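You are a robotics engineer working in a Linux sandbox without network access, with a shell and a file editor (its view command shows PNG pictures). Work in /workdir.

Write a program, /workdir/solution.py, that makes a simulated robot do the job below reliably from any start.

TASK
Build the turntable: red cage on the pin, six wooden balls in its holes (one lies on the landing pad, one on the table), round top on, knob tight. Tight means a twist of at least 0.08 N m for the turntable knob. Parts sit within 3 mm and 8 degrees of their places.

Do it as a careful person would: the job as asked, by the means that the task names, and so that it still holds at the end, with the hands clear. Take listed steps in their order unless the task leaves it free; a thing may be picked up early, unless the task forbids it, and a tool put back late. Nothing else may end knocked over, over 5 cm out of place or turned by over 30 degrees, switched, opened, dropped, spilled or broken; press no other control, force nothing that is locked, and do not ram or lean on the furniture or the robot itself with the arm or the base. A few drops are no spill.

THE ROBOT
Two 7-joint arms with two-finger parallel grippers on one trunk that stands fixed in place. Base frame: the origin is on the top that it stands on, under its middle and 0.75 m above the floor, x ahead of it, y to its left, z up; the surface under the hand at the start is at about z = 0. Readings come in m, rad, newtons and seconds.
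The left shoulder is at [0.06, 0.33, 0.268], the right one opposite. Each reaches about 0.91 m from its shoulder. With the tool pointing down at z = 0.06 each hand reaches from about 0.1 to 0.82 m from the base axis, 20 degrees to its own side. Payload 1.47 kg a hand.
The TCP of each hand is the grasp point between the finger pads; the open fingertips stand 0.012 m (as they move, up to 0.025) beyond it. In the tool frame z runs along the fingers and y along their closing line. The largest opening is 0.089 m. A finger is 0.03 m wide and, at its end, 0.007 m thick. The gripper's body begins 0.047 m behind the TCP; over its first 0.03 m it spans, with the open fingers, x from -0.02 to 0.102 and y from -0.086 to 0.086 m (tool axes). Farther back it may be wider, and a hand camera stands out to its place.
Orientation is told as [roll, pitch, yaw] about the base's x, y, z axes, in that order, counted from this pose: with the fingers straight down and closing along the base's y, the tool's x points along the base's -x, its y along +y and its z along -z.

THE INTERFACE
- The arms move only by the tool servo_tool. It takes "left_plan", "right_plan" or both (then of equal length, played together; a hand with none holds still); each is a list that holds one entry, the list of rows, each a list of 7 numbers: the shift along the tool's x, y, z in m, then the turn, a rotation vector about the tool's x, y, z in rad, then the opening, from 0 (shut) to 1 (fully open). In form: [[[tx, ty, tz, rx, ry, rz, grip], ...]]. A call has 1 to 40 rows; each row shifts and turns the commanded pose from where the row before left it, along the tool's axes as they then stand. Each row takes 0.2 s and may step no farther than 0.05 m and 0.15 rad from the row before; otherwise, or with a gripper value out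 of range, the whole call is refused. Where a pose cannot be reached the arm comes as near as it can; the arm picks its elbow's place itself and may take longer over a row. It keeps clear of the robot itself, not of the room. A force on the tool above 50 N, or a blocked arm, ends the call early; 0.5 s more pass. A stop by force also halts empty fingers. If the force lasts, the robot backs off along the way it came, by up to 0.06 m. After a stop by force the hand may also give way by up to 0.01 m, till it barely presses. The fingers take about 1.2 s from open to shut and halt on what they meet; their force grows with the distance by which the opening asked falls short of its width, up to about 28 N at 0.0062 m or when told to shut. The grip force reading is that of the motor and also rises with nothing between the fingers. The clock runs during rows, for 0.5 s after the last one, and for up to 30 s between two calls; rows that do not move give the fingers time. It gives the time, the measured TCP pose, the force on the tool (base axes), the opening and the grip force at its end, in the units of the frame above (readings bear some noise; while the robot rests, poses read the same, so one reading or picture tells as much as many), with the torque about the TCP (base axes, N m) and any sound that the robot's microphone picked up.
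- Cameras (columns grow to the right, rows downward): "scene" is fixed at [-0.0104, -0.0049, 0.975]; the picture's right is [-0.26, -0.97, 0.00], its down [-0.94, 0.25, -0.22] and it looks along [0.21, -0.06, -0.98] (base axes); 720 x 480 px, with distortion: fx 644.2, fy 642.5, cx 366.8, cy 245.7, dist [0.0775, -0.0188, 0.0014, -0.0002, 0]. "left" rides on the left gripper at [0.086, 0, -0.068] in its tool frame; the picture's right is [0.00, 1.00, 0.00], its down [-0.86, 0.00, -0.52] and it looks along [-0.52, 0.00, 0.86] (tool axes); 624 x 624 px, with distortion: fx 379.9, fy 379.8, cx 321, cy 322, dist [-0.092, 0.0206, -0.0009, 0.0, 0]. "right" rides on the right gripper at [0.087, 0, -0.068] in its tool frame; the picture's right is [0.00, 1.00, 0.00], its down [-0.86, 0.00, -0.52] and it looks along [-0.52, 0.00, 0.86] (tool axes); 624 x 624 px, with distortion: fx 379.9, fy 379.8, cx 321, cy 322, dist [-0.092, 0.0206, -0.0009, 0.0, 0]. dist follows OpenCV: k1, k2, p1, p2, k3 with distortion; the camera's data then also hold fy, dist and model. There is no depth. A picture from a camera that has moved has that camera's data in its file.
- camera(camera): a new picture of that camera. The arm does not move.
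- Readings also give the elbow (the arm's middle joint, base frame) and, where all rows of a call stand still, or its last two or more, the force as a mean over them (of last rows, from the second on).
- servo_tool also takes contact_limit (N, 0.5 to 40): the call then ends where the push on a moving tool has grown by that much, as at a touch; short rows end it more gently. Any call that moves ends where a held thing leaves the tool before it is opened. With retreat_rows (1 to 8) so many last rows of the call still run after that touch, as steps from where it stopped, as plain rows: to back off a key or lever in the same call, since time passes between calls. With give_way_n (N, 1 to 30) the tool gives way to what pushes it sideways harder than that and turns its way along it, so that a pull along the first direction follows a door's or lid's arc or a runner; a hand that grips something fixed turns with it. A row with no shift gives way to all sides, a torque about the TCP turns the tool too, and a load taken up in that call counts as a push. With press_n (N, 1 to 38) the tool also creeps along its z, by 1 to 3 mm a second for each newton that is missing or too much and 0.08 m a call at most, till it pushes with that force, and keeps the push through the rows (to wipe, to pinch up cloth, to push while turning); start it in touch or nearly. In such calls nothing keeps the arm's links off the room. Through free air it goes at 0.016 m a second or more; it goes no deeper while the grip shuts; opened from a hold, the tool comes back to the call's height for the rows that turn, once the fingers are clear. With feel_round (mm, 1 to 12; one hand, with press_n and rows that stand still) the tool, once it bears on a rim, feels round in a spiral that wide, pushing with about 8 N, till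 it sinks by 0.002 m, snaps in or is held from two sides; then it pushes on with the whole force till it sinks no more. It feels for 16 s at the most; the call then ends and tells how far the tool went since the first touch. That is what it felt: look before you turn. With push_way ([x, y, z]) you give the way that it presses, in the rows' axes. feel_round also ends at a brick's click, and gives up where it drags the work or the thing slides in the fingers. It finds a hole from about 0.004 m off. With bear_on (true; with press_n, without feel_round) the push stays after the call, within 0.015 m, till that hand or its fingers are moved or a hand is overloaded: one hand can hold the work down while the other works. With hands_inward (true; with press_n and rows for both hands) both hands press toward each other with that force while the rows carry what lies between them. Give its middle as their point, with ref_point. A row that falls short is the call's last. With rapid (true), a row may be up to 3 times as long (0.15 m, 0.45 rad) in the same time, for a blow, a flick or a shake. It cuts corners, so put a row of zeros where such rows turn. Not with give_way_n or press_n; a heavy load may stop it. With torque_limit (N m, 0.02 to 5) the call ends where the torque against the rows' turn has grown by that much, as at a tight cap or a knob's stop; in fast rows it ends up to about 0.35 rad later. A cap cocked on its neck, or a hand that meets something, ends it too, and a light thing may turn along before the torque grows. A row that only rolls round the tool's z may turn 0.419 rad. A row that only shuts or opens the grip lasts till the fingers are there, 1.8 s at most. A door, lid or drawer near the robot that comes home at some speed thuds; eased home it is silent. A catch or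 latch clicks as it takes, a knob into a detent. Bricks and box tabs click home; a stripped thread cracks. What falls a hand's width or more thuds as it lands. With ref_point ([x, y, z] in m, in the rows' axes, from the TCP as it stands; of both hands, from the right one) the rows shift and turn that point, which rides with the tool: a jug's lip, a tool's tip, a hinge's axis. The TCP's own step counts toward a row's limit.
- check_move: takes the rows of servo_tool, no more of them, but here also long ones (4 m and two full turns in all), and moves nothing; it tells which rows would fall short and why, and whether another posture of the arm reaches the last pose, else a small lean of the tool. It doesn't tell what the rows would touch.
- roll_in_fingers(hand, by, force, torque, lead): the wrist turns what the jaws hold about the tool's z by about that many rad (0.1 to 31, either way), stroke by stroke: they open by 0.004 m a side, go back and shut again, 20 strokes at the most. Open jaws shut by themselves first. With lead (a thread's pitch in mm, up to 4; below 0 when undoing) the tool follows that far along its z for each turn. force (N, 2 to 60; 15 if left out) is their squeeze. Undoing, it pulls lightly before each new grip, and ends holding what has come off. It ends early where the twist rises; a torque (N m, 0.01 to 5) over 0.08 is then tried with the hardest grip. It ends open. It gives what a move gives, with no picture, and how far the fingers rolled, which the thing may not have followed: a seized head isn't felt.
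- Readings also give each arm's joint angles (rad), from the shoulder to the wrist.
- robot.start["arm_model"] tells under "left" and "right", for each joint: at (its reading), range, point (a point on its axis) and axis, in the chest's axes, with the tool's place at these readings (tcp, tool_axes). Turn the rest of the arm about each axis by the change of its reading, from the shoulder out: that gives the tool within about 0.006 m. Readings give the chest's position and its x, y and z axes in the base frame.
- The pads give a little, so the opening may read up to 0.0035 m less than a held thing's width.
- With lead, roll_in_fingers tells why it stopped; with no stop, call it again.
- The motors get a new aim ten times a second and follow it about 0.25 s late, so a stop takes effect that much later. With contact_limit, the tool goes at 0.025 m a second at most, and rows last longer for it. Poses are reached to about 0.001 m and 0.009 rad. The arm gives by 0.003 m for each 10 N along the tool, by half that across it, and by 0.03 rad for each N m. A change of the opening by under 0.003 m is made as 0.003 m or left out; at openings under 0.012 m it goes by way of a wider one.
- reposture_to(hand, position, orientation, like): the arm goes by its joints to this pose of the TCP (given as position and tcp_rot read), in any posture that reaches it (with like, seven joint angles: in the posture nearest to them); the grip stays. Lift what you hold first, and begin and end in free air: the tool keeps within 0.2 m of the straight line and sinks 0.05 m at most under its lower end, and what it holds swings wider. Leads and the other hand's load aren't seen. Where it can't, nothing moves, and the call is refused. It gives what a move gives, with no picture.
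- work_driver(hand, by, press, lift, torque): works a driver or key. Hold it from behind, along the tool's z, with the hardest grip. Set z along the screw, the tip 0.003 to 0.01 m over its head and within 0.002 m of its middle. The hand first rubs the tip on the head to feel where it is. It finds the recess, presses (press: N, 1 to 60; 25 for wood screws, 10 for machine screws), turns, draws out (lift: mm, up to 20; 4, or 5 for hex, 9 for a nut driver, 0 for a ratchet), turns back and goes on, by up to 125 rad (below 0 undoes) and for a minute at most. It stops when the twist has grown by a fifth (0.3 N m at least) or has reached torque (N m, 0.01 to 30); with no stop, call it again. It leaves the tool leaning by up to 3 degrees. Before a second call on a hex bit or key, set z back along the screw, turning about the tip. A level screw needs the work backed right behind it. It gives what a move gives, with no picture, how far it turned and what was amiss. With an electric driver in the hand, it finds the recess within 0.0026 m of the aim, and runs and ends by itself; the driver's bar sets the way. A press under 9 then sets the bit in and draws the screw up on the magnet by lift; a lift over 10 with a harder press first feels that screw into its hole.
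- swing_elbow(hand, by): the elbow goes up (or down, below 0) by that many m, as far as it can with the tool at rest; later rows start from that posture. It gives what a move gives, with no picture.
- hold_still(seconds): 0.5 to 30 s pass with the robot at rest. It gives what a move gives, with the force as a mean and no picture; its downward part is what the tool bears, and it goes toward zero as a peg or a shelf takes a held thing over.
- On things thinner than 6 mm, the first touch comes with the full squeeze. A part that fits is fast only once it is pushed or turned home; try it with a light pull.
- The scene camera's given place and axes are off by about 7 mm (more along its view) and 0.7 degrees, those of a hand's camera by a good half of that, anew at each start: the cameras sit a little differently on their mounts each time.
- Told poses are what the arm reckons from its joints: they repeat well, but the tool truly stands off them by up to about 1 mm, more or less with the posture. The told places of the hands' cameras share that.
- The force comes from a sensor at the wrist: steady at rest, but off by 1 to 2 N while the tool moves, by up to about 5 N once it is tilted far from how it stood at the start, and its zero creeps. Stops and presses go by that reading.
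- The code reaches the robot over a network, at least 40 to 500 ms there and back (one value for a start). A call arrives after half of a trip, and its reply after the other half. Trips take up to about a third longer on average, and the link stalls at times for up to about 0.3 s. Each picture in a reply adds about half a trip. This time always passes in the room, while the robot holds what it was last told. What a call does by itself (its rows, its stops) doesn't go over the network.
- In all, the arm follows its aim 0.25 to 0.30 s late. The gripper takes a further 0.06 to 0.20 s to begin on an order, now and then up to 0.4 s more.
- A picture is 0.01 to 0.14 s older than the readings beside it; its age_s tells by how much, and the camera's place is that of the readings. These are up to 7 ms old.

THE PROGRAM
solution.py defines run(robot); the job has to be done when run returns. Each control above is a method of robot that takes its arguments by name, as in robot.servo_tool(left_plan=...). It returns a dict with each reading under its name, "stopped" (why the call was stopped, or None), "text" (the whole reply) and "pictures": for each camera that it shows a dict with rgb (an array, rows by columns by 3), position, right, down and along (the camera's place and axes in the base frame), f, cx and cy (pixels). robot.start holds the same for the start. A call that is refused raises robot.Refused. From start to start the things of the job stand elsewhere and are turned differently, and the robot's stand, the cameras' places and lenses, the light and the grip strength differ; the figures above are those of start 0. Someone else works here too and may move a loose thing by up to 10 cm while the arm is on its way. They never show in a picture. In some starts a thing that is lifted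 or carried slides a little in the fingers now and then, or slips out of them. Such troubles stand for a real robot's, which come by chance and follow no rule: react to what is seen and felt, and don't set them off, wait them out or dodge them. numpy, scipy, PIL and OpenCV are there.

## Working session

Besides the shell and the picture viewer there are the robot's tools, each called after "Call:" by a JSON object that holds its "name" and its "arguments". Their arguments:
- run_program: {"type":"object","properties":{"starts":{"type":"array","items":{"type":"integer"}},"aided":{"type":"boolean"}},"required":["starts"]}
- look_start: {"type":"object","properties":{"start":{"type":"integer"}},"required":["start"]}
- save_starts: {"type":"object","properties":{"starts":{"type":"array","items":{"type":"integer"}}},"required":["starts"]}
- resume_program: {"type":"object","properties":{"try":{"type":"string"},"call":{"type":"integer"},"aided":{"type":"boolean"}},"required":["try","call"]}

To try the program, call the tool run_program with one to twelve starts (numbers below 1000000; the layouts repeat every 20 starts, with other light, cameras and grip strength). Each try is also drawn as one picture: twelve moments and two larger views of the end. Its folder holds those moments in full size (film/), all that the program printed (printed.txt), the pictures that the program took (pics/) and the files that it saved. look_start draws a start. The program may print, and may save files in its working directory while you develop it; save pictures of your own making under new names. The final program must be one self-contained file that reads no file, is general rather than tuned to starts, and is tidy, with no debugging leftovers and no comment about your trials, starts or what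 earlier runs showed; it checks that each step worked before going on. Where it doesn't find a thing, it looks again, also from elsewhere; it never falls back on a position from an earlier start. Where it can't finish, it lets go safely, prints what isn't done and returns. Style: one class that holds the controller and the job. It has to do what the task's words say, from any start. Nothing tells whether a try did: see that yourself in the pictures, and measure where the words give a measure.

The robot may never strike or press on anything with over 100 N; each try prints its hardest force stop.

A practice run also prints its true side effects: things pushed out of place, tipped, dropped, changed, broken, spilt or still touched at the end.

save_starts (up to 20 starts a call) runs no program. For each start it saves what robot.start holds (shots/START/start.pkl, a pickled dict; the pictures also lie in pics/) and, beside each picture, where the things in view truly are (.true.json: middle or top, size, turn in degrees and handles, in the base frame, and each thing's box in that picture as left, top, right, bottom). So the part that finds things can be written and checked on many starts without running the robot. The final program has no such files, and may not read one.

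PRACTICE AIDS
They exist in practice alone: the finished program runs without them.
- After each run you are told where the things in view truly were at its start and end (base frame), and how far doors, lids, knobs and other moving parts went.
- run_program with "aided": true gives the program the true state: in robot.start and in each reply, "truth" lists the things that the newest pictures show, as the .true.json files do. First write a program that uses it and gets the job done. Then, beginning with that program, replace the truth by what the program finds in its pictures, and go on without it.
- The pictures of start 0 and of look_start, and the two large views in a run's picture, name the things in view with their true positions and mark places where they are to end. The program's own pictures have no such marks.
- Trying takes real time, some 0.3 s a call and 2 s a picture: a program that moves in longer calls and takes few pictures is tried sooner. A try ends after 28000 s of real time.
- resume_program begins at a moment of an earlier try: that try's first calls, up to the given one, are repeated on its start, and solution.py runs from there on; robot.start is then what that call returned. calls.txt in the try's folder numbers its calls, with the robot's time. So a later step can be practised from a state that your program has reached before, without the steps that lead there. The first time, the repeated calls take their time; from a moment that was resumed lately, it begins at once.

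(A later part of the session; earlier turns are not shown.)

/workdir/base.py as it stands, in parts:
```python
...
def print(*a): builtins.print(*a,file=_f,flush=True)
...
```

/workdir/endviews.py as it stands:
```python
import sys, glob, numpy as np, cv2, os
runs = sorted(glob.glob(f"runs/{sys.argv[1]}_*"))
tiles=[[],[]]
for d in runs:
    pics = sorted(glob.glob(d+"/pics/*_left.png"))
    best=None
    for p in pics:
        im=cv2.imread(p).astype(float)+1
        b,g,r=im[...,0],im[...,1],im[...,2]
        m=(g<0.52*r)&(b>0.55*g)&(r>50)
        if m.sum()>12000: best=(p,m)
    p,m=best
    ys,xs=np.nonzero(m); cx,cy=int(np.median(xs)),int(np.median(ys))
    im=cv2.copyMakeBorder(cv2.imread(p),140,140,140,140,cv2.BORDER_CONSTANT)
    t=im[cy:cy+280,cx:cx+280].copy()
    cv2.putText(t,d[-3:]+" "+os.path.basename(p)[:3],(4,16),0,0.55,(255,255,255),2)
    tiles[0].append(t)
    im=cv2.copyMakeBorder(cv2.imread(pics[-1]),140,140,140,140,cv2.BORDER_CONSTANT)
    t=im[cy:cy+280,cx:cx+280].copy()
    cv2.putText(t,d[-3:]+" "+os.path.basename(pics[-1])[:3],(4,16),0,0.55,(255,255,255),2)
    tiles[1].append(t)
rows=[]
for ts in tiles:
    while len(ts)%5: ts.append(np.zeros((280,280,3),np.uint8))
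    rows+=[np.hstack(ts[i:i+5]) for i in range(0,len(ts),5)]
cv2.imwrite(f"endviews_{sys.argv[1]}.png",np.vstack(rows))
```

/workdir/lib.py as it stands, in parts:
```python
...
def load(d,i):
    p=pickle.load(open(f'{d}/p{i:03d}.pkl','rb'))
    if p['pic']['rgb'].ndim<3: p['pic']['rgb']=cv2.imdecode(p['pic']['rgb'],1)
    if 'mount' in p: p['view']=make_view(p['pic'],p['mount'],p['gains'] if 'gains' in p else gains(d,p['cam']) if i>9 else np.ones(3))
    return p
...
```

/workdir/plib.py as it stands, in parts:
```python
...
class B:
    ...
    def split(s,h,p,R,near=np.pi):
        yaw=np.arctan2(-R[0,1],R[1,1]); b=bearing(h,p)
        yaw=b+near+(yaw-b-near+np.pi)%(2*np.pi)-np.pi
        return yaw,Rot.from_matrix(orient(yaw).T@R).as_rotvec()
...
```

Call:
{"name": "run_program", "arguments": {"starts": [601,604,605,608,610,611,612,614,615,616]}}

```text
start 601: the program ran to its end; ended at 730 s after 376 calls; force stops 0; side effects: none; picture: runs/027_start601/film.png
truly, at the start (base frame, m): ball cage middle [0.31, 0.098, 0.013], turned -78.0 degrees; wooden ball middle [0.262, 0.008, 0.014], turned -90.0 degrees; wooden ball middle [0.262, -0.036, 0.014], turned -90.0 degrees; wooden ball middle [0.31, 0.008, 0.014], turned 90.0 degrees; wooden ball middle [0.31, -0.036, 0.014], turned 90.0 degrees; wooden ball middle [0.513, 0.028, 0.028], turned -91.0 degrees; wooden ball middle [0.312, 0.245, 0.01], turned 88.0 degrees; round top middle [0.251, -0.322, 0.016], turned -55.0 degrees; turntable knob middle [0.387, -0.013, 0.012], turned 10.0 degrees; right arrow key middle [0.446, 0.252, 0.104], slid to -0.0 (shut 0.0, open 0.002); down arrow key middle [0.435, 0.269, 0.104], slid to -0.0 (shut 0.0, open 0.002); right shift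 key middle [0.458, 0.275, 0.104], slid to -0.0 (shut 0.0, open 0.002); up arrow key middle [0.423, 0.286, 0.104], slid to -0.0 (shut 0.0, open 0.002); slash key middle [0.44, 0.301, 0.104], slid to -0.0 (shut 0.0, open 0.002); left arrow key middle [0.411, 0.303, 0.104], slid to -0.0 (shut 0.0, open 0.002); enter key middle [0.479, 0.285, 0.104], slid to -0.0 (shut 0.0, open 0.002)
truly, at the end (base frame, m): ball cage middle [0.31, -0.142, 0.047], turned -79.0 degrees; round top middle [0.31, -0.141, 0.066], turned -34.0 degrees; turntable knob middle [0.31, -0.141, 0.084], turned -121.0 degrees; fn key middle [0.327, 0.423, 0.104], slid to -0.0 (shut 0.0, open 0.002); ctrl key middle [0.315, 0.44, 0.104], slid to -0.0 (shut 0.0, open 0.002); left shift key middle [0.338, 0.446, 0.104], slid to -0.0 (shut 0.0, open 0.002); caps key middle [0.355, 0.462, 0.104], slid to -0.0 (shut 0.0, open 0.002); yellow ball middle [0.282, -0.555, 0.019], turned -90.0 degrees; green ball middle [0.289, -0.537, 0.019], turned 90.0 degrees; red ball middle [0.3, -0.563, 0.019], turned 90.0 degrees; blue ball middle [0.308, -0.545, 0.019], turned 90.0 degrees; ball dish middle [0.295, -0.55, 0.018], turned -90.0 degrees; output switch middle [0.495, 0.405, 0.108], turned to 12.0 degrees (shut -12.0, open 12.0); craft stick middle [0.245, -0.45, 0.001], turned -78.0 degrees; marker pen middle [0.39, -0.655, 0.009], turned -15.0 degrees; red banana plug middle [0.612, 0.271, 0.114], turned -55.0 degrees
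truly, parts that move: right arrow key slides from 0 (shut) to 2 (open) mm: -0 at the start, -0 to -0 on the way, -0 at the end; down arrow key slides from 0 (shut) to 2 (open) mm: -0 at the start, -0 to -0 on the way, -0 at the end; right shift key slides from 0 (shut) to 2 (open) mm: -0 at the start, -0 to -0 on the way, -0 at the end; up arrow key slides from 0 (shut) to 2 (open) mm: -0 at the start, -0 to -0 on the way, -0 at the end; slash key slides from 0 (shut) to 2 (open) mm: -0 at the start, -0 to -0 on the way, -0 at the end; left arrow key slides from 0 (shut) to 2 (open) mm: -0 at the start, -0 to -0 on the way, -0 at the end; enter key slides from 0 (shut) to 2 (open) mm: -0 at the start, -0 to -0 on the way, -0 at the end; space key slides from 0 (shut) to 2 (open) mm: -0 at the start, -0 to -0 on the way, -0 at the end
The turntable is built.

start 604: the program ran to its end; ended at 746 s after 387 calls; force stops 0; side effects: none; picture: runs/027_start604/film.png
truly, at the start (base frame, m): ball cage middle [0.31, 0.098, 0.013], turned -78.0 degrees; wooden ball middle [0.262, 0.008, 0.014], turned -90.0 degrees; wooden ball middle [0.262, -0.036, 0.014], turned -90.0 degrees; wooden ball middle [0.31, 0.008, 0.014], turned 90.0 degrees; wooden ball middle [0.31, -0.036, 0.014], turned 90.0 degrees; wooden ball middle [0.494, 0.013, 0.028], turned -91.0 degrees; wooden ball middle [0.348, 0.231, 0.01], turned 99.0 degrees; round top middle [0.294, -0.31, 0.019], turned -56.0 degrees; turntable knob middle [0.36, -0.014, 0.012], turned -90.0 degrees; right arrow key middle [0.446, 0.252, 0.104], slid to -0.0 (shut 0.0, open 0.002); down arrow key middle [0.434, 0.269, 0.104], slid to -0.0 (shut 0.0, open 0.002); right shift key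 middle [0.458, 0.275, 0.104], slid to -0.0 (shut 0.0, open 0.002); up arrow key middle [0.423, 0.286, 0.104], slid to -0.0 (shut 0.0, open 0.002); enter key middle [0.479, 0.285, 0.104], slid to -0.0 (shut 0.0, open 0.002); slash key middle [0.44, 0.301, 0.104], slid to -0.0 (shut 0.0, open 0.002); left arrow key middle [0.411, 0.303, 0.104], slid to -0.0 (shut 0.0, open 0.002)
truly, at the end (base frame, m): ball cage middle [0.311, -0.141, 0.047], turned -128.0 degrees; round top middle [0.311, -0.141, 0.066], turned -36.0 degrees; turntable knob middle [0.31, -0.141, 0.084], turned 139.0 degrees; left arrow key middle [0.411, 0.303, 0.104], slid to -0.0 (shut 0.0, open 0.002); up arrow key middle [0.423, 0.286, 0.104], slid to -0.0 (shut 0.0, open 0.002); down arrow key middle [0.434, 0.269, 0.104], slid to -0.0 (shut 0.0, open 0.002); right arrow key middle [0.446, 0.252, 0.104], slid to -0.0 (shut 0.0, open 0.002); comma key middle [0.421, 0.328, 0.104], slid to -0.0 (shut 0.0, open 0.002); full stop key middle [0.43, 0.315, 0.104], slid to -0.0 (shut 0.0, open 0.002); slash key middle [0.44, 0.301, 0.104], slid to -0.0 (shut 0.0, open 0.002); right shift key middle [0.458, 0.275, 0.104], slid to -0.0 (shut 0.0, open 0.002); L key middle [0.444, 0.334, 0.104], slid to -0.0 (shut 0.0, open 0.002); K key middle [0.435, 0.348, 0.104], slid to -0.0 (shut 0.0, open 0.002); semicolon key middle [0.454, 0.321, 0.104], slid to -0.0 (shut 0.0, open 0.002); apostrophe key middle [0.463, 0.307, 0.104], slid to -0.0 (shut 0.0, open 0.002); enter key middle [0.479, 0.285, 0.104], slid to -0.0 (shut 0.0, open 0.002)
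truly, parts that move: right arrow key slides from 0 (shut) to 2 (open) mm: -0 at the start, -0 to -0 on the way, -0 at the end; down arrow key slides from 0 (shut) to 2 (open) mm: -0 at the start, -0 to -0 on the way, -0 at the end; right shift key slides from 0 (shut) to 2 (open) mm: -0 at the start, -0 to -0 on the way, -0 at the end; up arrow key slides from 0 (shut) to 2 (open) mm: -0 at the start, -0 to -0 on the way, -0 at the end; enter key slides from 0 (shut) to 2 (open) mm: -0 at the start, -0 to -0 on the way, -0 at the end; slash key slides from 0 (shut) to 2 (open) mm: -0 at the start, -0 to -0 on the way, -0 at the end; left arrow key slides from 0 (shut) to 2 (open) mm: -0 at the start, -0 to -0 on the way, -0 at the end; space key slides from 0 (shut) to 2 (open) mm: -0 at the start, -0 to -0 on the way, -0 at the end
The turntable is built.

start 605: the program ran to its end; ended at 856 s after 372 calls; force stops 0; side effects: none; picture: runs/027_start605/film.png
truly, at the start (base frame, m): ball cage middle [0.31, 0.098, 0.013], turned -78.0 degrees; wooden ball middle [0.262, 0.008, 0.014], turned -90.0 degrees; wooden ball middle [0.262, -0.036, 0.014], turned -90.0 degrees; wooden ball middle [0.31, 0.008, 0.014], turned 90.0 degrees; wooden ball middle [0.31, -0.036, 0.014], turned 90.0 degrees; wooden ball middle [0.494, -0.012, 0.028], turned -88.0 degrees; wooden ball middle [0.356, 0.214, 0.01], turned 112.0 degrees; round top middle [0.236, -0.31, 0.015], turned -177.0 degrees; turntable knob middle [0.36, -0.014, 0.012], turned -90.0 degrees; right arrow key middle [0.446, 0.252, 0.104], slid to -0.0 (shut 0.0, open 0.002); down arrow key middle [0.435, 0.269, 0.104], slid to -0.0 (shut 0.0, open 0.002); right shift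 key middle [0.458, 0.275, 0.104], slid to -0.0 (shut 0.0, open 0.002); up arrow key middle [0.423, 0.286, 0.104], slid to -0.0 (shut 0.0, open 0.002); enter key middle [0.479, 0.285, 0.104], slid to -0.0 (shut 0.0, open 0.002); slash key middle [0.44, 0.301, 0.104], slid to -0.0 (shut 0.0, open 0.002); left arrow key middle [0.411, 0.303, 0.104], slid to -0.0 (shut 0.0, open 0.002)
truly, at the end (base frame, m): ball cage middle [0.311, -0.141, 0.047], turned -68.0 degrees; round top middle [0.311, -0.141, 0.066], turned -157.0 degrees; turntable knob middle [0.311, -0.141, 0.084], turned 139.0 degrees; left arrow key middle [0.411, 0.303, 0.104], slid to -0.0 (shut 0.0, open 0.002); up arrow key middle [0.423, 0.286, 0.104], slid to -0.0 (shut 0.0, open 0.002); down arrow key middle [0.435, 0.269, 0.104], slid to -0.0 (shut 0.0, open 0.002); right arrow key middle [0.446, 0.252, 0.104], slid to -0.0 (shut 0.0, open 0.002); carrying handle middle [0.377, 0.292, 0.043], turned to 0.0 degrees (shut 0.0, open 90.0); yellow ball middle [0.282, -0.555, 0.019], turned -90.0 degrees; green ball middle [0.289, -0.537, 0.019], turned 90.0 degrees; red ball middle [0.3, -0.563, 0.019], turned 90.0 degrees; blue ball middle [0.308, -0.545, 0.019], turned 90.0 degrees; ball dish middle [0.295, -0.55, 0.018], turned -90.0 degrees; craft stick middle [0.245, -0.45, 0.001], turned -78.0 degrees; marker pen middle [0.39, -0.655, 0.009], turned -15.0 degrees; case computer middle [0.521, 0.393, 0.057], turned -55.0 degrees
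truly, parts that move: right arrow key slides from 0 (shut) to 2 (open) mm: -0 at the start, -0 to -0 on the way, -0 at the end; down arrow key slides from 0 (shut) to 2 (open) mm: -0 at the start, -0 to -0 on the way, -0 at the end; right shift key slides from 0 (shut) to 2 (open) mm: -0 at the start, -0 to -0 on the way, -0 at the end; up arrow key slides from 0 (shut) to 2 (open) mm: -0 at the start, -0 to -0 on the way, -0 at the end; enter key slides from 0 (shut) to 2 (open) mm: -0 at the start, -0 to -0 on the way, -0 at the end; slash key slides from 0 (shut) to 2 (open) mm: -0 at the start, -0 to -0 on the way, -0 at the end; left arrow key slides from 0 (shut) to 2 (open) mm: -0 at the start, -0 to -0 on the way, -0 at the end; space key slides from 0 (shut) to 2 (open) mm: -0 at the start, -0 to -0 on the way, -0 at the end
The turntable is built.

start 608: the program ran to its end; ended at 836 s after 368 calls; force stops 0; side effects: none; picture: runs/027_start608/film.png
truly, at the start (base frame, m): ball cage middle [0.26, 0.048, 0.013], turned -78.0 degrees; wooden ball middle [0.212, -0.042, 0.014], turned -90.0 degrees; wooden ball middle [0.212, -0.086, 0.014], turned -90.0 degrees; wooden ball middle [0.26, -0.042, 0.014], turned 90.0 degrees; wooden ball middle [0.26, -0.086, 0.014], turned 90.0 degrees; wooden ball middle [0.423, -0.009, 0.028], turned -89.0 degrees; wooden ball middle [0.271, 0.174, 0.01], turned 89.0 degrees; round top middle [0.229, -0.338, 0.019], turned 46.0 degrees; turntable knob middle [0.309, -0.087, 0.012], turned 73.0 degrees; right arrow key middle [0.396, 0.202, 0.104], slid to -0.0 (shut 0.0, open 0.002); down arrow key middle [0.384, 0.219, 0.104], slid to -0.0 (shut 0.0, open 0.002); right shift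 key middle [0.408, 0.225, 0.104], slid to -0.0 (shut 0.0, open 0.002); cardboard ball run middle [0.51, -0.234, 0.105], turned -89.0 degrees; up arrow key middle [0.373, 0.236, 0.104], slid to -0.0 (shut 0.0, open 0.002); enter key middle [0.429, 0.235, 0.104], slid to -0.0 (shut 0.0, open 0.002); slash key middle [0.39, 0.251, 0.104], slid to -0.0 (shut 0.0, open 0.002)
truly, at the end (base frame, m): ball cage middle [0.26, -0.191, 0.047], turned -69.0 degrees; round top middle [0.259, -0.19, 0.066], turned 75.0 degrees; turntable knob middle [0.26, -0.191, 0.084], turned -68.0 degrees; left arrow key middle [0.361, 0.253, 0.104], slid to -0.0 (shut 0.0, open 0.002); space key middle [0.325, 0.305, 0.104], slid to -0.0 (shut 0.0, open 0.002); up arrow key middle [0.373, 0.236, 0.104], slid to -0.0 (shut 0.0, open 0.002); M key middle [0.361, 0.292, 0.104], slid to -0.0 (shut 0.0, open 0.002); N key middle [0.352, 0.306, 0.104], slid to -0.0 (shut 0.0, open 0.002); down arrow key middle [0.384, 0.219, 0.104], slid to -0.0 (shut 0.0, open 0.002); B key middle [0.342, 0.319, 0.104], slid to -0.0 (shut 0.0, open 0.002); slash key middle [0.39, 0.251, 0.104], slid to -0.0 (shut 0.0, open 0.002); V key middle [0.333, 0.333, 0.104], slid to -0.0 (shut 0.0, open 0.002); K key middle [0.385, 0.298, 0.104], slid to -0.0 (shut 0.0, open 0.002); right arrow key middle [0.396, 0.202, 0.104], slid to -0.0 (shut 0.0, open 0.002); semicolon key middle [0.404, 0.271, 0.104], slid to -0.0 (shut 0.0, open 0.002); right shift key middle [0.408, 0.225, 0.104], slid to -0.0 (shut 0.0, open 0.002)
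truly, parts that move: right arrow key slides from 0 (shut) to 2 (open) mm: -0 at the start, -0 to -0 on the way, -0 at the end; down arrow key slides from 0 (shut) to 2 (open) mm: -0 at the start, -0 to -0 on the way, -0 at the end; right shift key slides from 0 (shut) to 2 (open) mm: -0 at the start, -0 to -0 on the way, -0 at the end; up arrow key slides from 0 (shut) to 2 (open) mm: -0 at the start, -0 to -0 on the way, -0 at the end; enter key slides from 0 (shut) to 2 (open) mm: -0 at the start, -0 to -0 on the way, -0 at the end; slash key slides from 0 (shut) to 2 (open) mm: -0 at the start, -0 to -0 on the way, -0 at the end; left arrow key slides from 0 (shut) to 2 (open) mm: -0 at the start, -0 to -0 on the way, -0 at the end; space key slides from 0 (shut) to 2 (open) mm: -0 at the start, -0 to -0 on the way, -0 at the end
The turntable is built.

start 610: the program ran to its end; ended at 711 s after 377 calls; force stops 0; side effects: none; picture: runs/027_start610/film.png
truly, at the start (base frame, m): ball cage middle [0.31, 0.098, 0.013], turned -78.0 degrees; wooden ball middle [0.262, 0.008, 0.014], turned -90.0 degrees; wooden ball middle [0.262, -0.036, 0.014], turned -90.0 degrees; wooden ball middle [0.31, 0.008, 0.014], turned 90.0 degrees; wooden ball middle [0.31, -0.036, 0.014], turned 90.0 degrees; wooden ball middle [0.478, 0.034, 0.028], turned -91.0 degrees; wooden ball middle [0.353, 0.195, 0.01], turned 88.0 degrees; round top middle [0.218, -0.275, 0.012], turned -14.0 degrees; turntable knob middle [0.375, -0.005, 0.012], turned 175.0 degrees; cardboard ball run middle [0.555, -0.195, 0.105], turned -91.0 degrees; down arrow key middle [0.435, 0.269, 0.104], slid to -0.0 (shut 0.0, open 0.002); right arrow key middle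 [0.446, 0.252, 0.104], slid to -0.0 (shut 0.0, open 0.002); up arrow key middle [0.423, 0.286, 0.104], slid to -0.0 (shut 0.0, open 0.002); left arrow key middle [0.411, 0.303, 0.104], slid to -0.0 (shut 0.0, open 0.002); right shift key middle [0.458, 0.275, 0.104], slid to -0.0 (shut 0.0, open 0.002); slash key middle [0.44, 0.301, 0.104], slid to -0.0 (shut 0.0, open 0.002)
truly, at the end (base frame, m): ball cage middle [0.309, -0.141, 0.047], turned -69.0 degrees; round top middle [0.31, -0.14, 0.066], turned -6.0 degrees; turntable knob middle [0.31, -0.14, 0.084], turned 44.0 degrees; up arrow key middle [0.423, 0.286, 0.104], slid to -0.0 (shut 0.0, open 0.002); space key middle [0.375, 0.355, 0.104], slid to -0.0 (shut 0.0, open 0.002); down arrow key middle [0.435, 0.269, 0.104], slid to -0.0 (shut 0.0, open 0.002); right arrow key middle [0.446, 0.252, 0.104], slid to -0.0 (shut 0.0, open 0.002); slash key middle [0.44, 0.301, 0.104], slid to -0.0 (shut 0.0, open 0.002); right shift key middle [0.458, 0.275, 0.104], slid to -0.0 (shut 0.0, open 0.002); alt key middle [0.339, 0.406, 0.104], slid to -0.0 (shut 0.0, open 0.002); L key middle [0.444, 0.334, 0.104], slid to -0.0 (shut 0.0, open 0.002); semicolon key middle [0.454, 0.321, 0.104], slid to -0.0 (shut 0.0, open 0.002); apostrophe key middle [0.463, 0.307, 0.104], slid to -0.0 (shut 0.0, open 0.002); enter key middle [0.479, 0.285, 0.104], slid to -0.0 (shut 0.0, open 0.002); carrying handle middle [0.377, 0.292, 0.043], turned to 0.0 degrees (shut 0.0, open 90.0); O key middle [0.46, 0.351, 0.104], slid to -0.0 (shut 0.0, open 0.002)
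truly, parts that move: down arrow key slides from 0 (shut) to 2 (open) mm: -0 at the start, -0 to -0 on the way, -0 at the end; right arrow key slides from 0 (shut) to 2 (open) mm: -0 at the start, -0 to -0 on the way, -0 at the end; up arrow key slides from 0 (shut) to 2 (open) mm: -0 at the start, -0 to -0 on the way, -0 at the end; left arrow key slides from 0 (shut) to 2 (open) mm: -0 at the start, -0 to -0 on the way, -0 at the end; right shift key slides from 0 (shut) to 2 (open) mm: -0 at the start, -0 to -0 on the way, -0 at the end; slash key slides from 0 (shut) to 2 (open) mm: -0 at the start, -0 to -0 on the way, -0 at the end; space key slides from 0 (shut) to 2 (open) mm: -0 at the start, -0 to -0 on the way, -0 at the end; comma key slides from 0 (shut) to 2 (open) mm: -0 at the start, -0 to -0 on the way, -0 at the end
The turntable is built.

start 611: the program ran to its end; ended at 754 s after 370 calls; force stops 0; side effects: none; picture: runs/027_start611/film.png
truly, at the start (base frame, m): ball cage middle [0.26, 0.048, 0.013], turned -78.0 degrees; wooden ball middle [0.212, -0.042, 0.014], turned -90.0 degrees; wooden ball middle [0.212, -0.086, 0.014], turned -90.0 degrees; wooden ball middle [0.26, -0.042, 0.014], turned 90.0 degrees; wooden ball middle [0.26, -0.086, 0.014], turned 90.0 degrees; wooden ball middle [0.44, -0.063, 0.028], turned -84.0 degrees; wooden ball middle [0.271, 0.165, 0.01], turned 57.0 degrees; round top middle [0.292, -0.399, 0.016], turned 11.0 degrees; turntable knob middle [0.31, -0.064, 0.012], turned -90.0 degrees; right arrow key middle [0.396, 0.202, 0.104], slid to -0.0 (shut 0.0, open 0.002); down arrow key middle [0.384, 0.219, 0.104], slid to -0.0 (shut 0.0, open 0.002); right shift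 key middle [0.408, 0.225, 0.104], slid to -0.0 (shut 0.0, open 0.002); up arrow key middle [0.373, 0.236, 0.104], slid to -0.0 (shut 0.0, open 0.002); enter key middle [0.429, 0.235, 0.104], slid to -0.0 (shut 0.0, open 0.002); slash key middle [0.39, 0.251, 0.104], slid to -0.0 (shut 0.0, open 0.002); left arrow key middle [0.361, 0.253, 0.104], slid to -0.0 (shut 0.0, open 0.002)
truly, at the end (base frame, m): ball cage middle [0.262, -0.19, 0.047], turned -72.0 degrees; round top middle [0.261, -0.19, 0.066], turned 71.0 degrees; turntable knob middle [0.261, -0.19, 0.084], turned 129.0 degrees; down arrow key middle [0.384, 0.219, 0.104], slid to -0.0 (shut 0.0, open 0.002); right arrow key middle [0.396, 0.202, 0.104], slid to -0.0 (shut 0.0, open 0.002); right shift key middle [0.408, 0.225, 0.104], slid to -0.0 (shut 0.0, open 0.002); enter key middle [0.429, 0.235, 0.104], slid to -0.0 (shut 0.0, open 0.002); right bracket key middle [0.439, 0.26, 0.104], slid to -0.0 (shut 0.0, open 0.002); backslash key middle [0.451, 0.243, 0.104], slid to -0.0 (shut 0.0, open 0.002); carrying handle middle [0.327, 0.242, 0.043], turned to 0.0 degrees (shut 0.0, open 90.0); delete key middle [0.467, 0.259, 0.104], slid to -0.0 (shut 0.0, open 0.002); black banana plug middle [0.543, 0.208, 0.114], turned -55.0 degrees; blue ball middle [0.258, -0.595, 0.019], turned 90.0 degrees; green ball middle [0.239, -0.587, 0.019], turned 90.0 degrees; red ball middle [0.25, -0.613, 0.019], turned 90.0 degrees; yellow ball middle [0.232, -0.605, 0.019], turned -90.0 degrees
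truly, parts that move: right arrow key slides from 0 (shut) to 2 (open) mm: -0 at the start, -0 to -0 on the way, -0 at the end; down arrow key slides from 0 (shut) to 2 (open) mm: -0 at the start, -0 to -0 on the way, -0 at the end; right shift key slides from 0 (shut) to 2 (open) mm: -0 at the start, -0 to -0 on the way, -0 at the end; up arrow key slides from 0 (shut) to 2 (open) mm: -0 at the start, -0 to -0 on the way, -0 at the end; enter key slides from 0 (shut) to 2 (open) mm: -0 at the start, -0 to -0 on the way, -0 at the end; slash key slides from 0 (shut) to 2 (open) mm: -0 at the start, -0 to -0 on the way, -0 at the end; left arrow key slides from 0 (shut) to 2 (open) mm: -0 at the start, -0 to -0 on the way, -0 at the end; space key slides from 0 (shut) to 2 (open) mm: -0 at the start, -0 to -0 on the way, -0 at the end
The turntable is built.

start 612: the program ran to its end; ended at 772 s after 377 calls; force stops 0; side effects: none; picture: runs/027_start612/film.png
truly, at the start (base frame, m): ball cage middle [0.31, 0.098, 0.013], turned -78.0 degrees; wooden ball middle [0.262, 0.008, 0.014], turned -90.0 degrees; wooden ball middle [0.262, -0.036, 0.014], turned -90.0 degrees; wooden ball middle [0.31, 0.008, 0.014], turned 90.0 degrees; wooden ball middle [0.31, -0.036, 0.014], turned 90.0 degrees; wooden ball middle [0.519, 0.017, 0.028], turned -95.0 degrees; wooden ball middle [0.32, 0.214, 0.01], turned 76.0 degrees; round top middle [0.314, -0.358, 0.015], turned -37.0 degrees; turntable knob middle [0.36, -0.014, 0.012], turned -90.0 degrees; right arrow key middle [0.446, 0.252, 0.104], slid to -0.0 (shut 0.0, open 0.002); down arrow key middle [0.435, 0.269, 0.104], slid to -0.0 (shut 0.0, open 0.002); right shift key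 middle [0.458, 0.275, 0.104], slid to -0.0 (shut 0.0, open 0.002); up arrow key middle [0.423, 0.286, 0.104], slid to -0.0 (shut 0.0, open 0.002); enter key middle [0.479, 0.285, 0.104], slid to -0.0 (shut 0.0, open 0.002); slash key middle [0.44, 0.301, 0.104], slid to -0.0 (shut 0.0, open 0.002); left arrow key middle [0.411, 0.303, 0.104], slid to -0.0 (shut 0.0, open 0.002)
truly, at the end (base frame, m): ball cage middle [0.31, -0.141, 0.047], turned -78.0 degrees; round top middle [0.311, -0.14, 0.066], turned -7.0 degrees; turntable knob middle [0.31, -0.14, 0.084], turned 139.0 degrees; left arrow key middle [0.411, 0.303, 0.104], slid to -0.0 (shut 0.0, open 0.002); up arrow key middle [0.423, 0.286, 0.104], slid to -0.0 (shut 0.0, open 0.002); space key middle [0.375, 0.355, 0.104], slid to -0.0 (shut 0.0, open 0.002); down arrow key middle [0.435, 0.269, 0.104], slid to -0.0 (shut 0.0, open 0.002); right arrow key middle [0.446, 0.252, 0.104], slid to -0.0 (shut 0.0, open 0.002); comma key middle [0.421, 0.328, 0.104], slid to -0.0 (shut 0.0, open 0.002); full stop key middle [0.43, 0.315, 0.104], slid to -0.0 (shut 0.0, open 0.002); M key middle [0.411, 0.342, 0.104], slid to -0.0 (shut 0.0, open 0.002); slash key middle [0.44, 0.301, 0.104], slid to -0.0 (shut 0.0, open 0.002); N key middle [0.402, 0.356, 0.104], slid to -0.0 (shut 0.0, open 0.002); B key middle [0.392, 0.369, 0.104], slid to -0.0 (shut 0.0, open 0.002); right shift key middle [0.458, 0.275, 0.104], slid to -0.0 (shut 0.0, open 0.002); V key middle [0.383, 0.383, 0.104], slid to -0.0 (shut 0.0, open 0.002)
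truly, parts that move: right arrow key slides from 0 (shut) to 2 (open) mm: -0 at the start, -0 to -0 on the way, -0 at the end; down arrow key slides from 0 (shut) to 2 (open) mm: -0 at the start, -0 to -0 on the way, -0 at the end; right shift key slides from 0 (shut) to 2 (open) mm: -0 at the start, -0 to -0 on the way, -0 at the end; up arrow key slides from 0 (shut) to 2 (open) mm: -0 at the start, -0 to -0 on the way, -0 at the end; enter key slides from 0 (shut) to 2 (open) mm: -0 at the start, -0 to -0 on the way, -0 at the end; slash key slides from 0 (shut) to 2 (open) mm: -0 at the start, -0 to -0 on the way, -0 at the end; left arrow key slides from 0 (shut) to 2 (open) mm: -0 at the start, -0 to -0 on the way, -0 at the end; space key slides from 0 (shut) to 2 (open) mm: -0 at the start, -0 to -0 on the way, -0 at the end
The turntable is built.

start 614: the program ran to its end; ended at 774 s after 382 calls; force stops 0; side effects: none; picture: runs/027_start614/film.png
truly, at the start (base frame, m): ball cage middle [0.31, 0.098, 0.013], turned -78.0 degrees; wooden ball middle [0.262, 0.008, 0.014], turned -90.0 degrees; wooden ball middle [0.262, -0.036, 0.014], turned -90.0 degrees; wooden ball middle [0.31, 0.008, 0.014], turned 90.0 degrees; wooden ball middle [0.31, -0.036, 0.014], turned 90.0 degrees; wooden ball middle [0.467, 0.049, 0.028], turned -89.0 degrees; wooden ball middle [0.336, 0.245, 0.01], turned 72.0 degrees; round top middle [0.322, -0.311, 0.019], turned 61.0 degrees; turntable knob middle [0.36, -0.014, 0.012], turned -90.0 degrees; down arrow key middle [0.435, 0.269, 0.104], slid to -0.0 (shut 0.0, open 0.002); right arrow key middle [0.446, 0.252, 0.104], slid to -0.0 (shut 0.0, open 0.002); up arrow key middle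 [0.423, 0.286, 0.104], slid to -0.0 (shut 0.0, open 0.002); left arrow key middle [0.411, 0.303, 0.104], slid to -0.0 (shut 0.0, open 0.002); right shift key middle [0.458, 0.275, 0.104], slid to -0.0 (shut 0.0, open 0.002); slash key middle [0.44, 0.301, 0.104], slid to -0.0 (shut 0.0, open 0.002); full stop key middle [0.43, 0.315, 0.104], slid to -0.0 (shut 0.0, open 0.002)
truly, at the end (base frame, m): ball cage middle [0.31, -0.141, 0.047], turned -69.0 degrees; round top middle [0.311, -0.141, 0.066], turned 78.0 degrees; turntable knob middle [0.311, -0.141, 0.084], turned 139.0 degrees; left arrow key middle [0.411, 0.303, 0.104], slid to -0.0 (shut 0.0, open 0.002); up arrow key middle [0.423, 0.286, 0.104], slid to -0.0 (shut 0.0, open 0.002); space key middle [0.375, 0.355, 0.104], slid to -0.0 (shut 0.0, open 0.002); down arrow key middle [0.435, 0.269, 0.104], slid to -0.0 (shut 0.0, open 0.002); right arrow key middle [0.446, 0.252, 0.104], slid to -0.0 (shut 0.0, open 0.002); comma key middle [0.421, 0.328, 0.104], slid to -0.0 (shut 0.0, open 0.002); full stop key middle [0.43, 0.315, 0.104], slid to -0.0 (shut 0.0, open 0.002); M key middle [0.411, 0.342, 0.104], slid to -0.0 (shut 0.0, open 0.002); slash key middle [0.44, 0.301, 0.104], slid to -0.0 (shut 0.0, open 0.002); N key middle [0.402, 0.356, 0.104], slid to -0.0 (shut 0.0, open 0.002); B key middle [0.392, 0.369, 0.104], slid to -0.0 (shut 0.0, open 0.002); right shift key middle [0.458, 0.275, 0.104], slid to -0.0 (shut 0.0, open 0.002); V key middle [0.383, 0.383, 0.104], slid to -0.0 (shut 0.0, open 0.002)
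truly, parts that move: down arrow key slides from 0 (shut) to 2 (open) mm: -0 at the start, -0 to -0 on the way, -0 at the end; right arrow key slides from 0 (shut) to 2 (open) mm: -0 at the start, -0 to -0 on the way, -0 at the end; up arrow key slides from 0 (shut) to 2 (open) mm: -0 at the start, -0 to -0 on the way, -0 at the end; left arrow key slides from 0 (shut) to 2 (open) mm: -0 at the start, -0 to -0 on the way, -0 at the end; right shift key slides from 0 (shut) to 2 (open) mm: -0 at the start, -0 to -0 on the way, -0 at the end; slash key slides from 0 (shut) to 2 (open) mm: -0 at the start, -0 to -0 on the way, -0 at the end; full stop key slides from 0 (shut) to 2 (open) mm: -0 at the start, -0 to -0 on the way, -0 at the end; space key slides from 0 (shut) to 2 (open) mm: -0 at the start, -0 to -0 on the way, -0 at the end
The turntable is built.

start 615: the program ran to its end; ended at 701 s after 374 calls; force stops 0; side effects: none; picture: runs/027_start615/film.png
truly, at the start (base frame, m): ball cage middle [0.31, 0.048, 0.013], turned -78.0 degrees; wooden ball middle [0.262, -0.042, 0.014], turned -90.0 degrees; wooden ball middle [0.262, -0.086, 0.014], turned -90.0 degrees; wooden ball middle [0.31, -0.042, 0.014], turned 90.0 degrees; wooden ball middle [0.31, -0.086, 0.014], turned 90.0 degrees; wooden ball middle [0.477, -0.082, 0.028], turned -84.0 degrees; wooden ball middle [0.302, 0.154, 0.01], turned 123.0 degrees; round top middle [0.333, -0.36, 0.019], turned 89.0 degrees; turntable knob middle [0.36, -0.064, 0.012], turned -90.0 degrees; right arrow key middle [0.446, 0.202, 0.104], slid to -0.0 (shut 0.0, open 0.002); down arrow key middle [0.434, 0.219, 0.104], slid to -0.0 (shut 0.0, open 0.002); right shift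 key middle [0.458, 0.225, 0.104], slid to -0.0 (shut 0.0, open 0.002); up arrow key middle [0.423, 0.236, 0.104], slid to -0.0 (shut 0.0, open 0.002); enter key middle [0.479, 0.235, 0.104], slid to -0.0 (shut 0.0, open 0.002); slash key middle [0.44, 0.251, 0.104], slid to -0.0 (shut 0.0, open 0.002); backslash key middle [0.501, 0.243, 0.104], slid to -0.0 (shut 0.0, open 0.002)
truly, at the end (base frame, m): ball cage middle [0.309, -0.188, 0.047], turned -79.0 degrees; round top middle [0.309, -0.188, 0.066], turned 118.0 degrees; turntable knob middle [0.309, -0.188, 0.084], turned 141.0 degrees; space key middle [0.375, 0.305, 0.104], slid to -0.0 (shut 0.0, open 0.002); left arrow key middle [0.411, 0.253, 0.104], slid to -0.0 (shut 0.0, open 0.002); N key middle [0.402, 0.306, 0.104], slid to -0.0 (shut 0.0, open 0.002); up arrow key middle [0.423, 0.236, 0.104], slid to -0.0 (shut 0.0, open 0.002); M key middle [0.411, 0.292, 0.104], slid to -0.0 (shut 0.0, open 0.002); comma key middle [0.421, 0.278, 0.104], slid to -0.0 (shut 0.0, open 0.002); full stop key middle [0.43, 0.265, 0.104], slid to -0.0 (shut 0.0, open 0.002); down arrow key middle [0.434, 0.219, 0.104], slid to -0.0 (shut 0.0, open 0.002); slash key middle [0.44, 0.251, 0.104], slid to -0.0 (shut 0.0, open 0.002); H key middle [0.415, 0.325, 0.104], slid to -0.0 (shut 0.0, open 0.002); J key middle [0.425, 0.312, 0.104], slid to -0.0 (shut 0.0, open 0.002); K key middle [0.435, 0.298, 0.104], slid to -0.0 (shut 0.0, open 0.002); L key middle [0.444, 0.284, 0.104], slid to -0.0 (shut 0.0, open 0.002)
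truly, parts that move: right arrow key slides from 0 (shut) to 2 (open) mm: -0 at the start, -0 to -0 on the way, -0 at the end; down arrow key slides from 0 (shut) to 2 (open) mm: -0 at the start, -0 to -0 on the way, -0 at the end; right shift key slides from 0 (shut) to 2 (open) mm: -0 at the start, -0 to -0 on the way, -0 at the end; up arrow key slides from 0 (shut) to 2 (open) mm: -0 at the start, -0 to -0 on the way, -0 at the end; enter key slides from 0 (shut) to 2 (open) mm: -0 at the start, -0 to -0 on the way, -0 at the end; slash key slides from 0 (shut) to 2 (open) mm: -0 at the start, -0 to -0 on the way, -0 at the end; backslash key slides from 0 (shut) to 2 (open) mm: -0 at the start, -0 to -0 on the way, -0 at the end; space key slides from 0 (shut) to 2 (open) mm: -0 at the start, -0 to -0 on the way, -0 at the end
The turntable is built.

start 616: the program ran to its end; ended at 763 s after 374 calls; force stops 0; side effects: none; picture: runs/027_start616/film.png
truly, at the start (base frame, m): ball cage middle [0.31, 0.098, 0.013], turned -78.0 degrees; wooden ball middle [0.262, 0.008, 0.014], turned -90.0 degrees; wooden ball middle [0.262, -0.036, 0.014], turned -90.0 degrees; wooden ball middle [0.31, 0.008, 0.014], turned 90.0 degrees; wooden ball middle [0.31, -0.036, 0.014], turned 90.0 degrees; wooden ball middle [0.471, 0.032, 0.028], turned -90.0 degrees; wooden ball middle [0.351, 0.198, 0.01], turned 78.0 degrees; round top middle [0.239, -0.33, 0.015], turned 55.0 degrees; turntable knob middle [0.36, -0.014, 0.012], turned -90.0 degrees; right arrow key middle [0.446, 0.252, 0.104], slid to -0.0 (shut 0.0, open 0.002); down arrow key middle [0.435, 0.269, 0.104], slid to -0.0 (shut 0.0, open 0.002); right shift key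 middle [0.458, 0.275, 0.104], slid to -0.0 (shut 0.0, open 0.002); up arrow key middle [0.423, 0.286, 0.104], slid to -0.0 (shut 0.0, open 0.002); enter key middle [0.479, 0.285, 0.104], slid to -0.0 (shut 0.0, open 0.002); slash key middle [0.44, 0.301, 0.104], slid to -0.0 (shut 0.0, open 0.002); left arrow key middle [0.411, 0.303, 0.104], slid to -0.0 (shut 0.0, open 0.002)
truly, at the end (base frame, m): round top middle [0.31, -0.141, 0.066], turned 75.0 degrees; turntable knob middle [0.31, -0.141, 0.084], turned 139.0 degrees; carrying handle middle [0.377, 0.292, 0.043], turned to 0.0 degrees (shut 0.0, open 90.0); yellow ball middle [0.282, -0.555, 0.019], turned -90.0 degrees; green ball middle [0.289, -0.537, 0.019], turned 90.0 degrees; red ball middle [0.3, -0.563, 0.019], turned 90.0 degrees; blue ball middle [0.308, -0.545, 0.019], turned 90.0 degrees; ball dish middle [0.295, -0.55, 0.018], turned -90.0 degrees; craft stick middle [0.245, -0.45, 0.001], turned -78.0 degrees; marker pen middle [0.39, -0.655, 0.009], turned -15.0 degrees; case computer middle [0.521, 0.393, 0.057], turned -55.0 degrees; breadboard middle [0.628, 0.158, 0.012], turned -123.0 degrees
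truly, parts that move: right arrow key slides from 0 (shut) to 2 (open) mm: -0 at the start, -0 to -0 on the way, -0 at the end; down arrow key slides from 0 (shut) to 2 (open) mm: -0 at the start, -0 to -0 on the way, -0 at the end; right shift key slides from 0 (shut) to 2 (open) mm: -0 at the start, -0 to -0 on the way, -0 at the end; up arrow key slides from 0 (shut) to 2 (open) mm: -0 at the start, -0 to -0 on the way, -0 at the end; enter key slides from 0 (shut) to 2 (open) mm: -0 at the start, -0 to -0 on the way, -0 at the end; slash key slides from 0 (shut) to 2 (open) mm: -0 at the start, -0 to -0 on the way, -0 at the end; left arrow key slides from 0 (shut) to 2 (open) mm: -0 at the start, -0 to -0 on the way, -0 at the end; space key slides from 0 (shut) to 2 (open) mm: -0 at the start, -0 to -0 on the way, -0 at the end
The turntable is built.
```

```bash
cd /workdir && python3 endviews.py 027; for d in runs/027_*; do echo $d $(ls $d/pics/*.png | wc -l); done; cmp solution.py runs/027_start616/solution.py && echo same; grep -n -E "open\(|truth|pickle|imread|imwrite" solution.py
```

```text
runs/027_start601 79
runs/027_start604 84
runs/027_start605 79
runs/027_start608 79
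runs/027_start610 79
runs/027_start611 79
runs/027_start612 79
runs/027_start614 81
runs/027_start615 79
runs/027_start616 79
same
```

View /workdir/endviews_027.png

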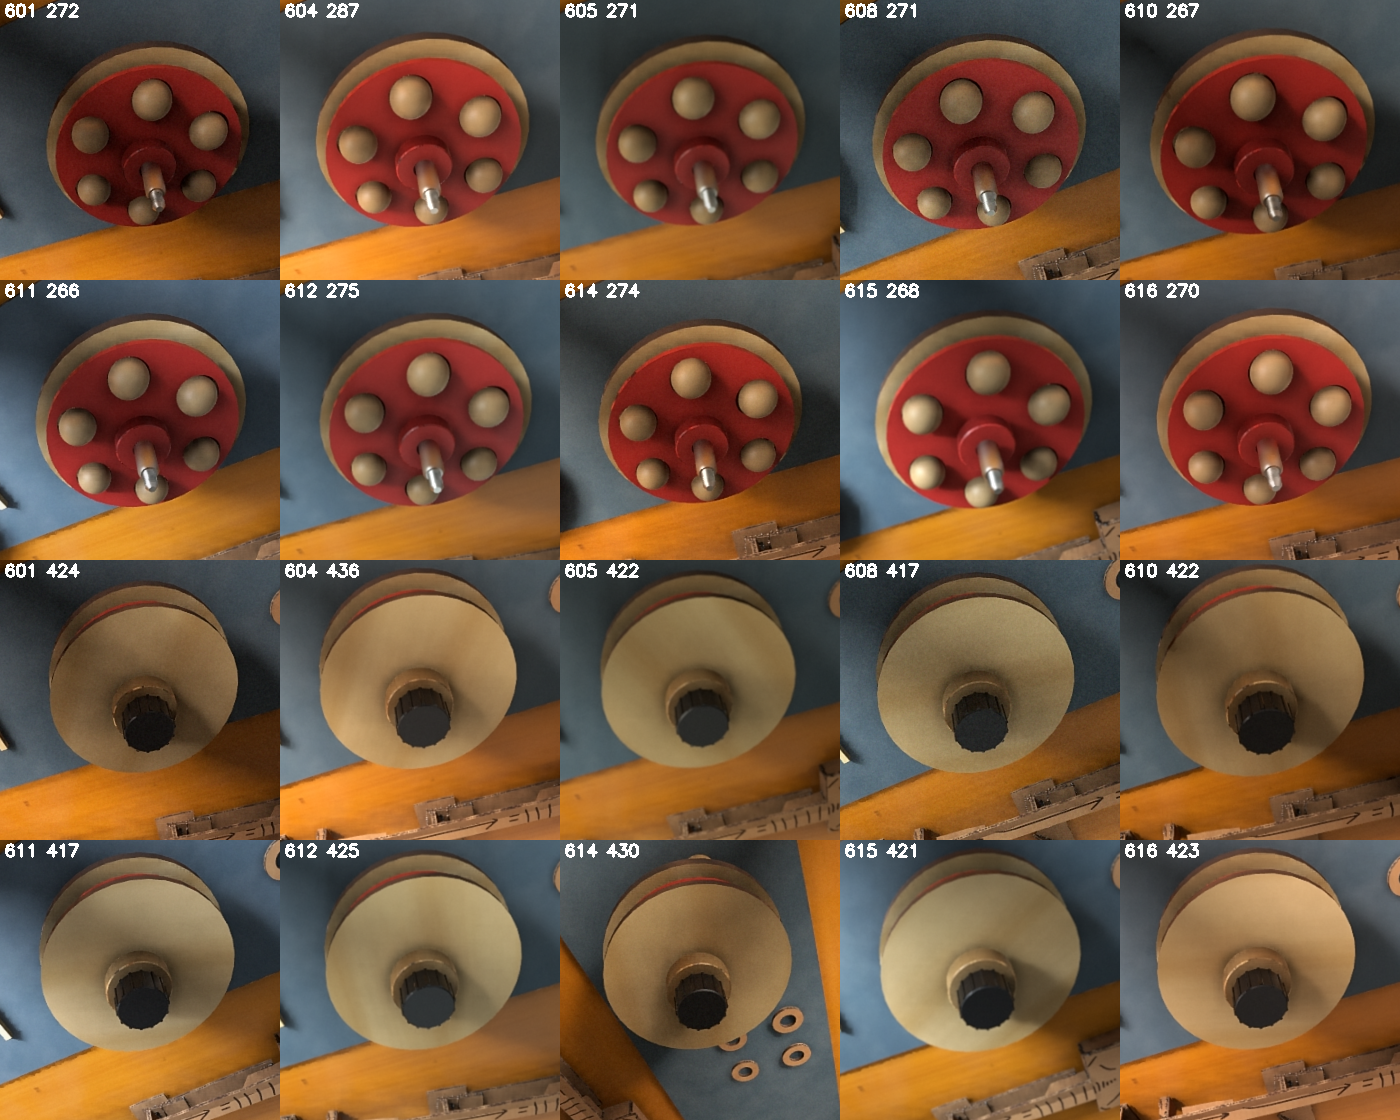

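```bash
cd /workdir && python3 - <<'EOF'
import glob,json,os,cv2,numpy as np
def tile(p):
    t=cv2.resize(cv2.imread(p),(300,300),interpolation=cv2.INTER_AREA)
    cv2.putText(t,p.split('/')[1][-3:]+" "+os.path.basename(p)[:3],(4,16),0,0.55,(255,255,255),2); return t
for s in (604,614):
    print("\n",s)
    for p in sorted(glob.glob(f"runs/027_start{s}/pics/*.json"))[13:]:
        print(os.path.basename(p)[:5], round(json.load(open(p))["position"][2],2), end=" | ")
a=sorted(glob.glob("runs/027_start604/pics/*.png"))[15:26]
b=sorted(glob.glob("runs/027_start614/pics/*.png"))[-4:]
ts=[tile(p) for p in a+b]
cv2.imwrite("extra_027.png",np.vstack([np.hstack(ts[i:i+5]) for i in range(0,15,5)]))
EOF
```

```text
 604
044_l 0.39 | 047_l 0.39 | 051_l 0.33 | 054_l 0.33 | 060_l 0.16 | 065_l 0.33 | 068_l 0.33 | 072_l 0.33 | 075_l 0.33 | 081_l 0.15 | 087_l 0.2 | 099_l 0.21 | 102_l 0.21 | 105_l 0.21 | 109_l 0.21 | 112_l 0.4 | 116_l 0.4 | 119_l 0.33 | 123_l 0.33 | 128_l 0.14 | 134_l 0.16 | 142_l 0.21 | 145_l 0.21 | 148_l 0.33 | 151_l 0.33 | 157_l 0.14 | 162_l 0.16 | 170_l 0.21 | 173_l 0.21 | 177_l 0.33 | 180_l 0.33 | 185_l 0.14 | 190_l 0.16 | 198_l 0.21 | 201_l 0.21 | 206_l 0.33 | 209_l 0.33 | 214_l 0.14 | 219_l 0.16 | 228_l 0.21 | 231_l 0.21 | 234_l 0.33 | 237_l 0.33 | 242_l 0.14 | 248_l 0.16 | 256_l 0.21 | 259_l 0.21 | 263_l 0.35 | 266_l 0.35 | 270_l 0.16 | 276_l 0.16 | 283_l 0.21 | 287_l 0.21 | 292_r 0.39 | 296_r 0.39 | 300_r 0.34 | 303_r 0.34 | 307_r 0.15 | 313_r 0.2 | 324_l 0.23 | 328_l 0.23 | 331_l 0.39 | 334_l 0.39 | 337_l 0.33 | 340_l 0.33 | 345_l 0.14 | 351_l 0.2 | 362_l 0.25 | 365_l 0.25 | 432_l 0.25 | 436_l 0.25 | 
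 614
048_l 0.39 | 051_l 0.39 | 055_l 0.33 | 059_l 0.33 | 065_l 0.16 | 071_l 0.21 | 083_l 0.21 | 086_l 0.21 | 090_l 0.21 | 094_l 0.21 | 098_l 0.39 | 101_l 0.39 | 105_l 0.34 | 108_l 0.34 | 114_l 0.15 | 120_l 0.16 | 128_l 0.21 | 131_l 0.21 | 134_l 0.35 | 138_l 0.35 | 143_l 0.15 | 148_l 0.16 | 156_l 0.21 | 159_l 0.21 | 163_l 0.34 | 166_l 0.34 | 171_l 0.15 | 177_l 0.16 | 185_l 0.21 | 188_l 0.21 | 193_l 0.33 | 196_l 0.33 | 201_l 0.14 | 206_l 0.16 | 215_l 0.21 | 218_l 0.21 | 221_l 0.34 | 225_l 0.34 | 229_l 0.15 | 235_l 0.16 | 243_l 0.21 | 247_l 0.21 | 250_l 0.33 | 253_l 0.33 | 258_l 0.15 | 263_l 0.16 | 271_l 0.21 | 274_l 0.21 | 279_r 0.39 | 283_r 0.39 | 287_r 0.34 | 290_r 0.33 | 294_r 0.15 | 300_r 0.2 | 312_l 0.23 | 315_l 0.23 | 318_l 0.39 | 321_l 0.39 | 324_l 0.33 | 327_l 0.33 | 332_l 0.14 | 338_l 0.2 | 350_l 0.25 | 353_l 0.25 | 420_l 0.25 | 424_l 0.25 | 427_l 0.25 | 430_l 0.25 | 
```

View /workdir/extra_027.png

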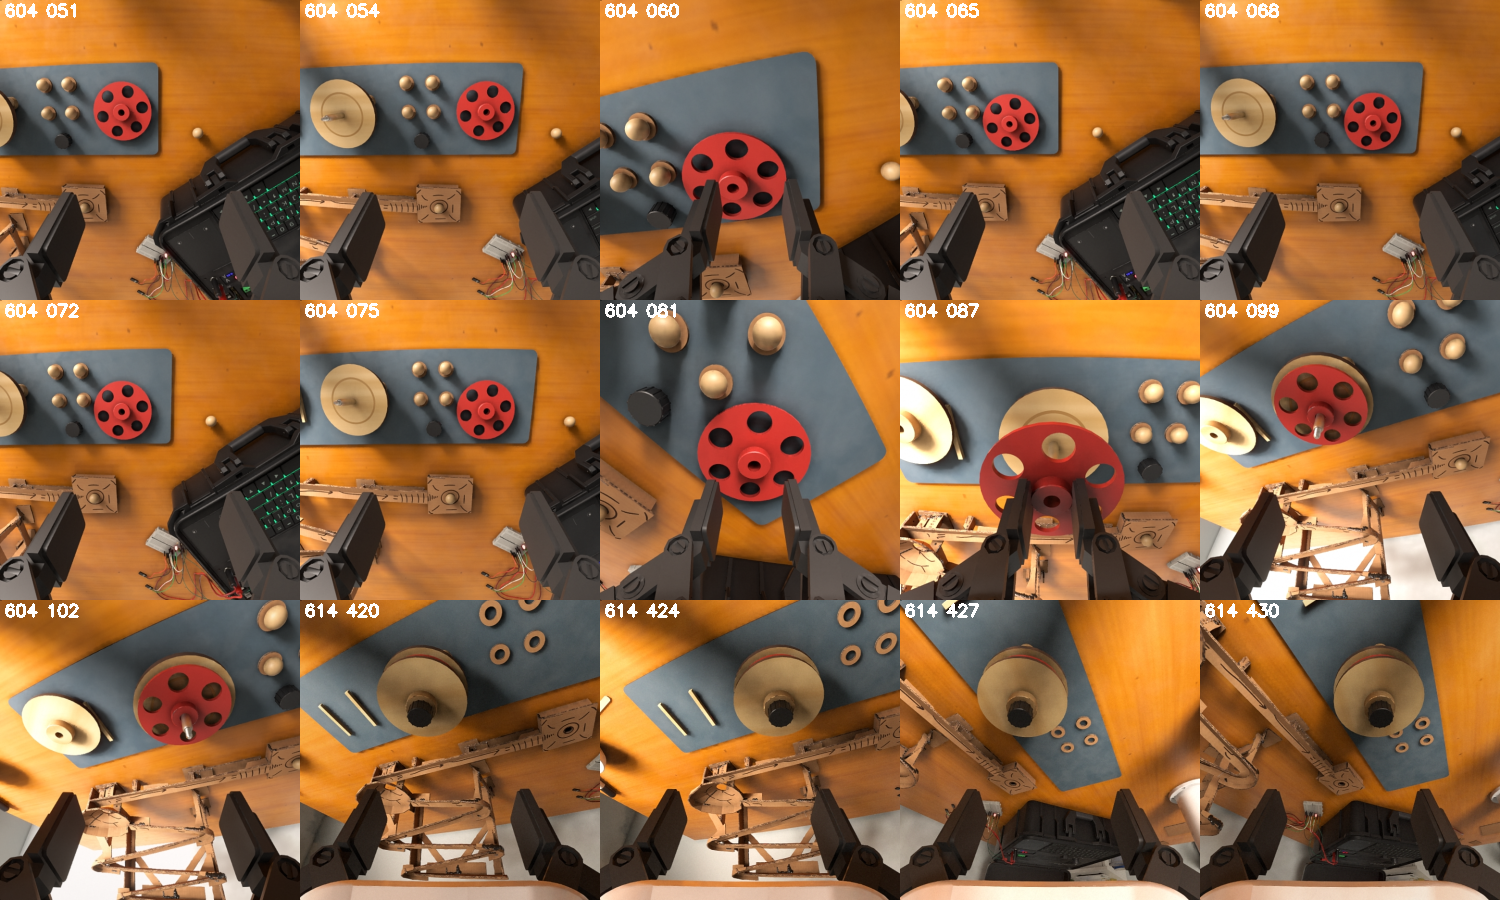

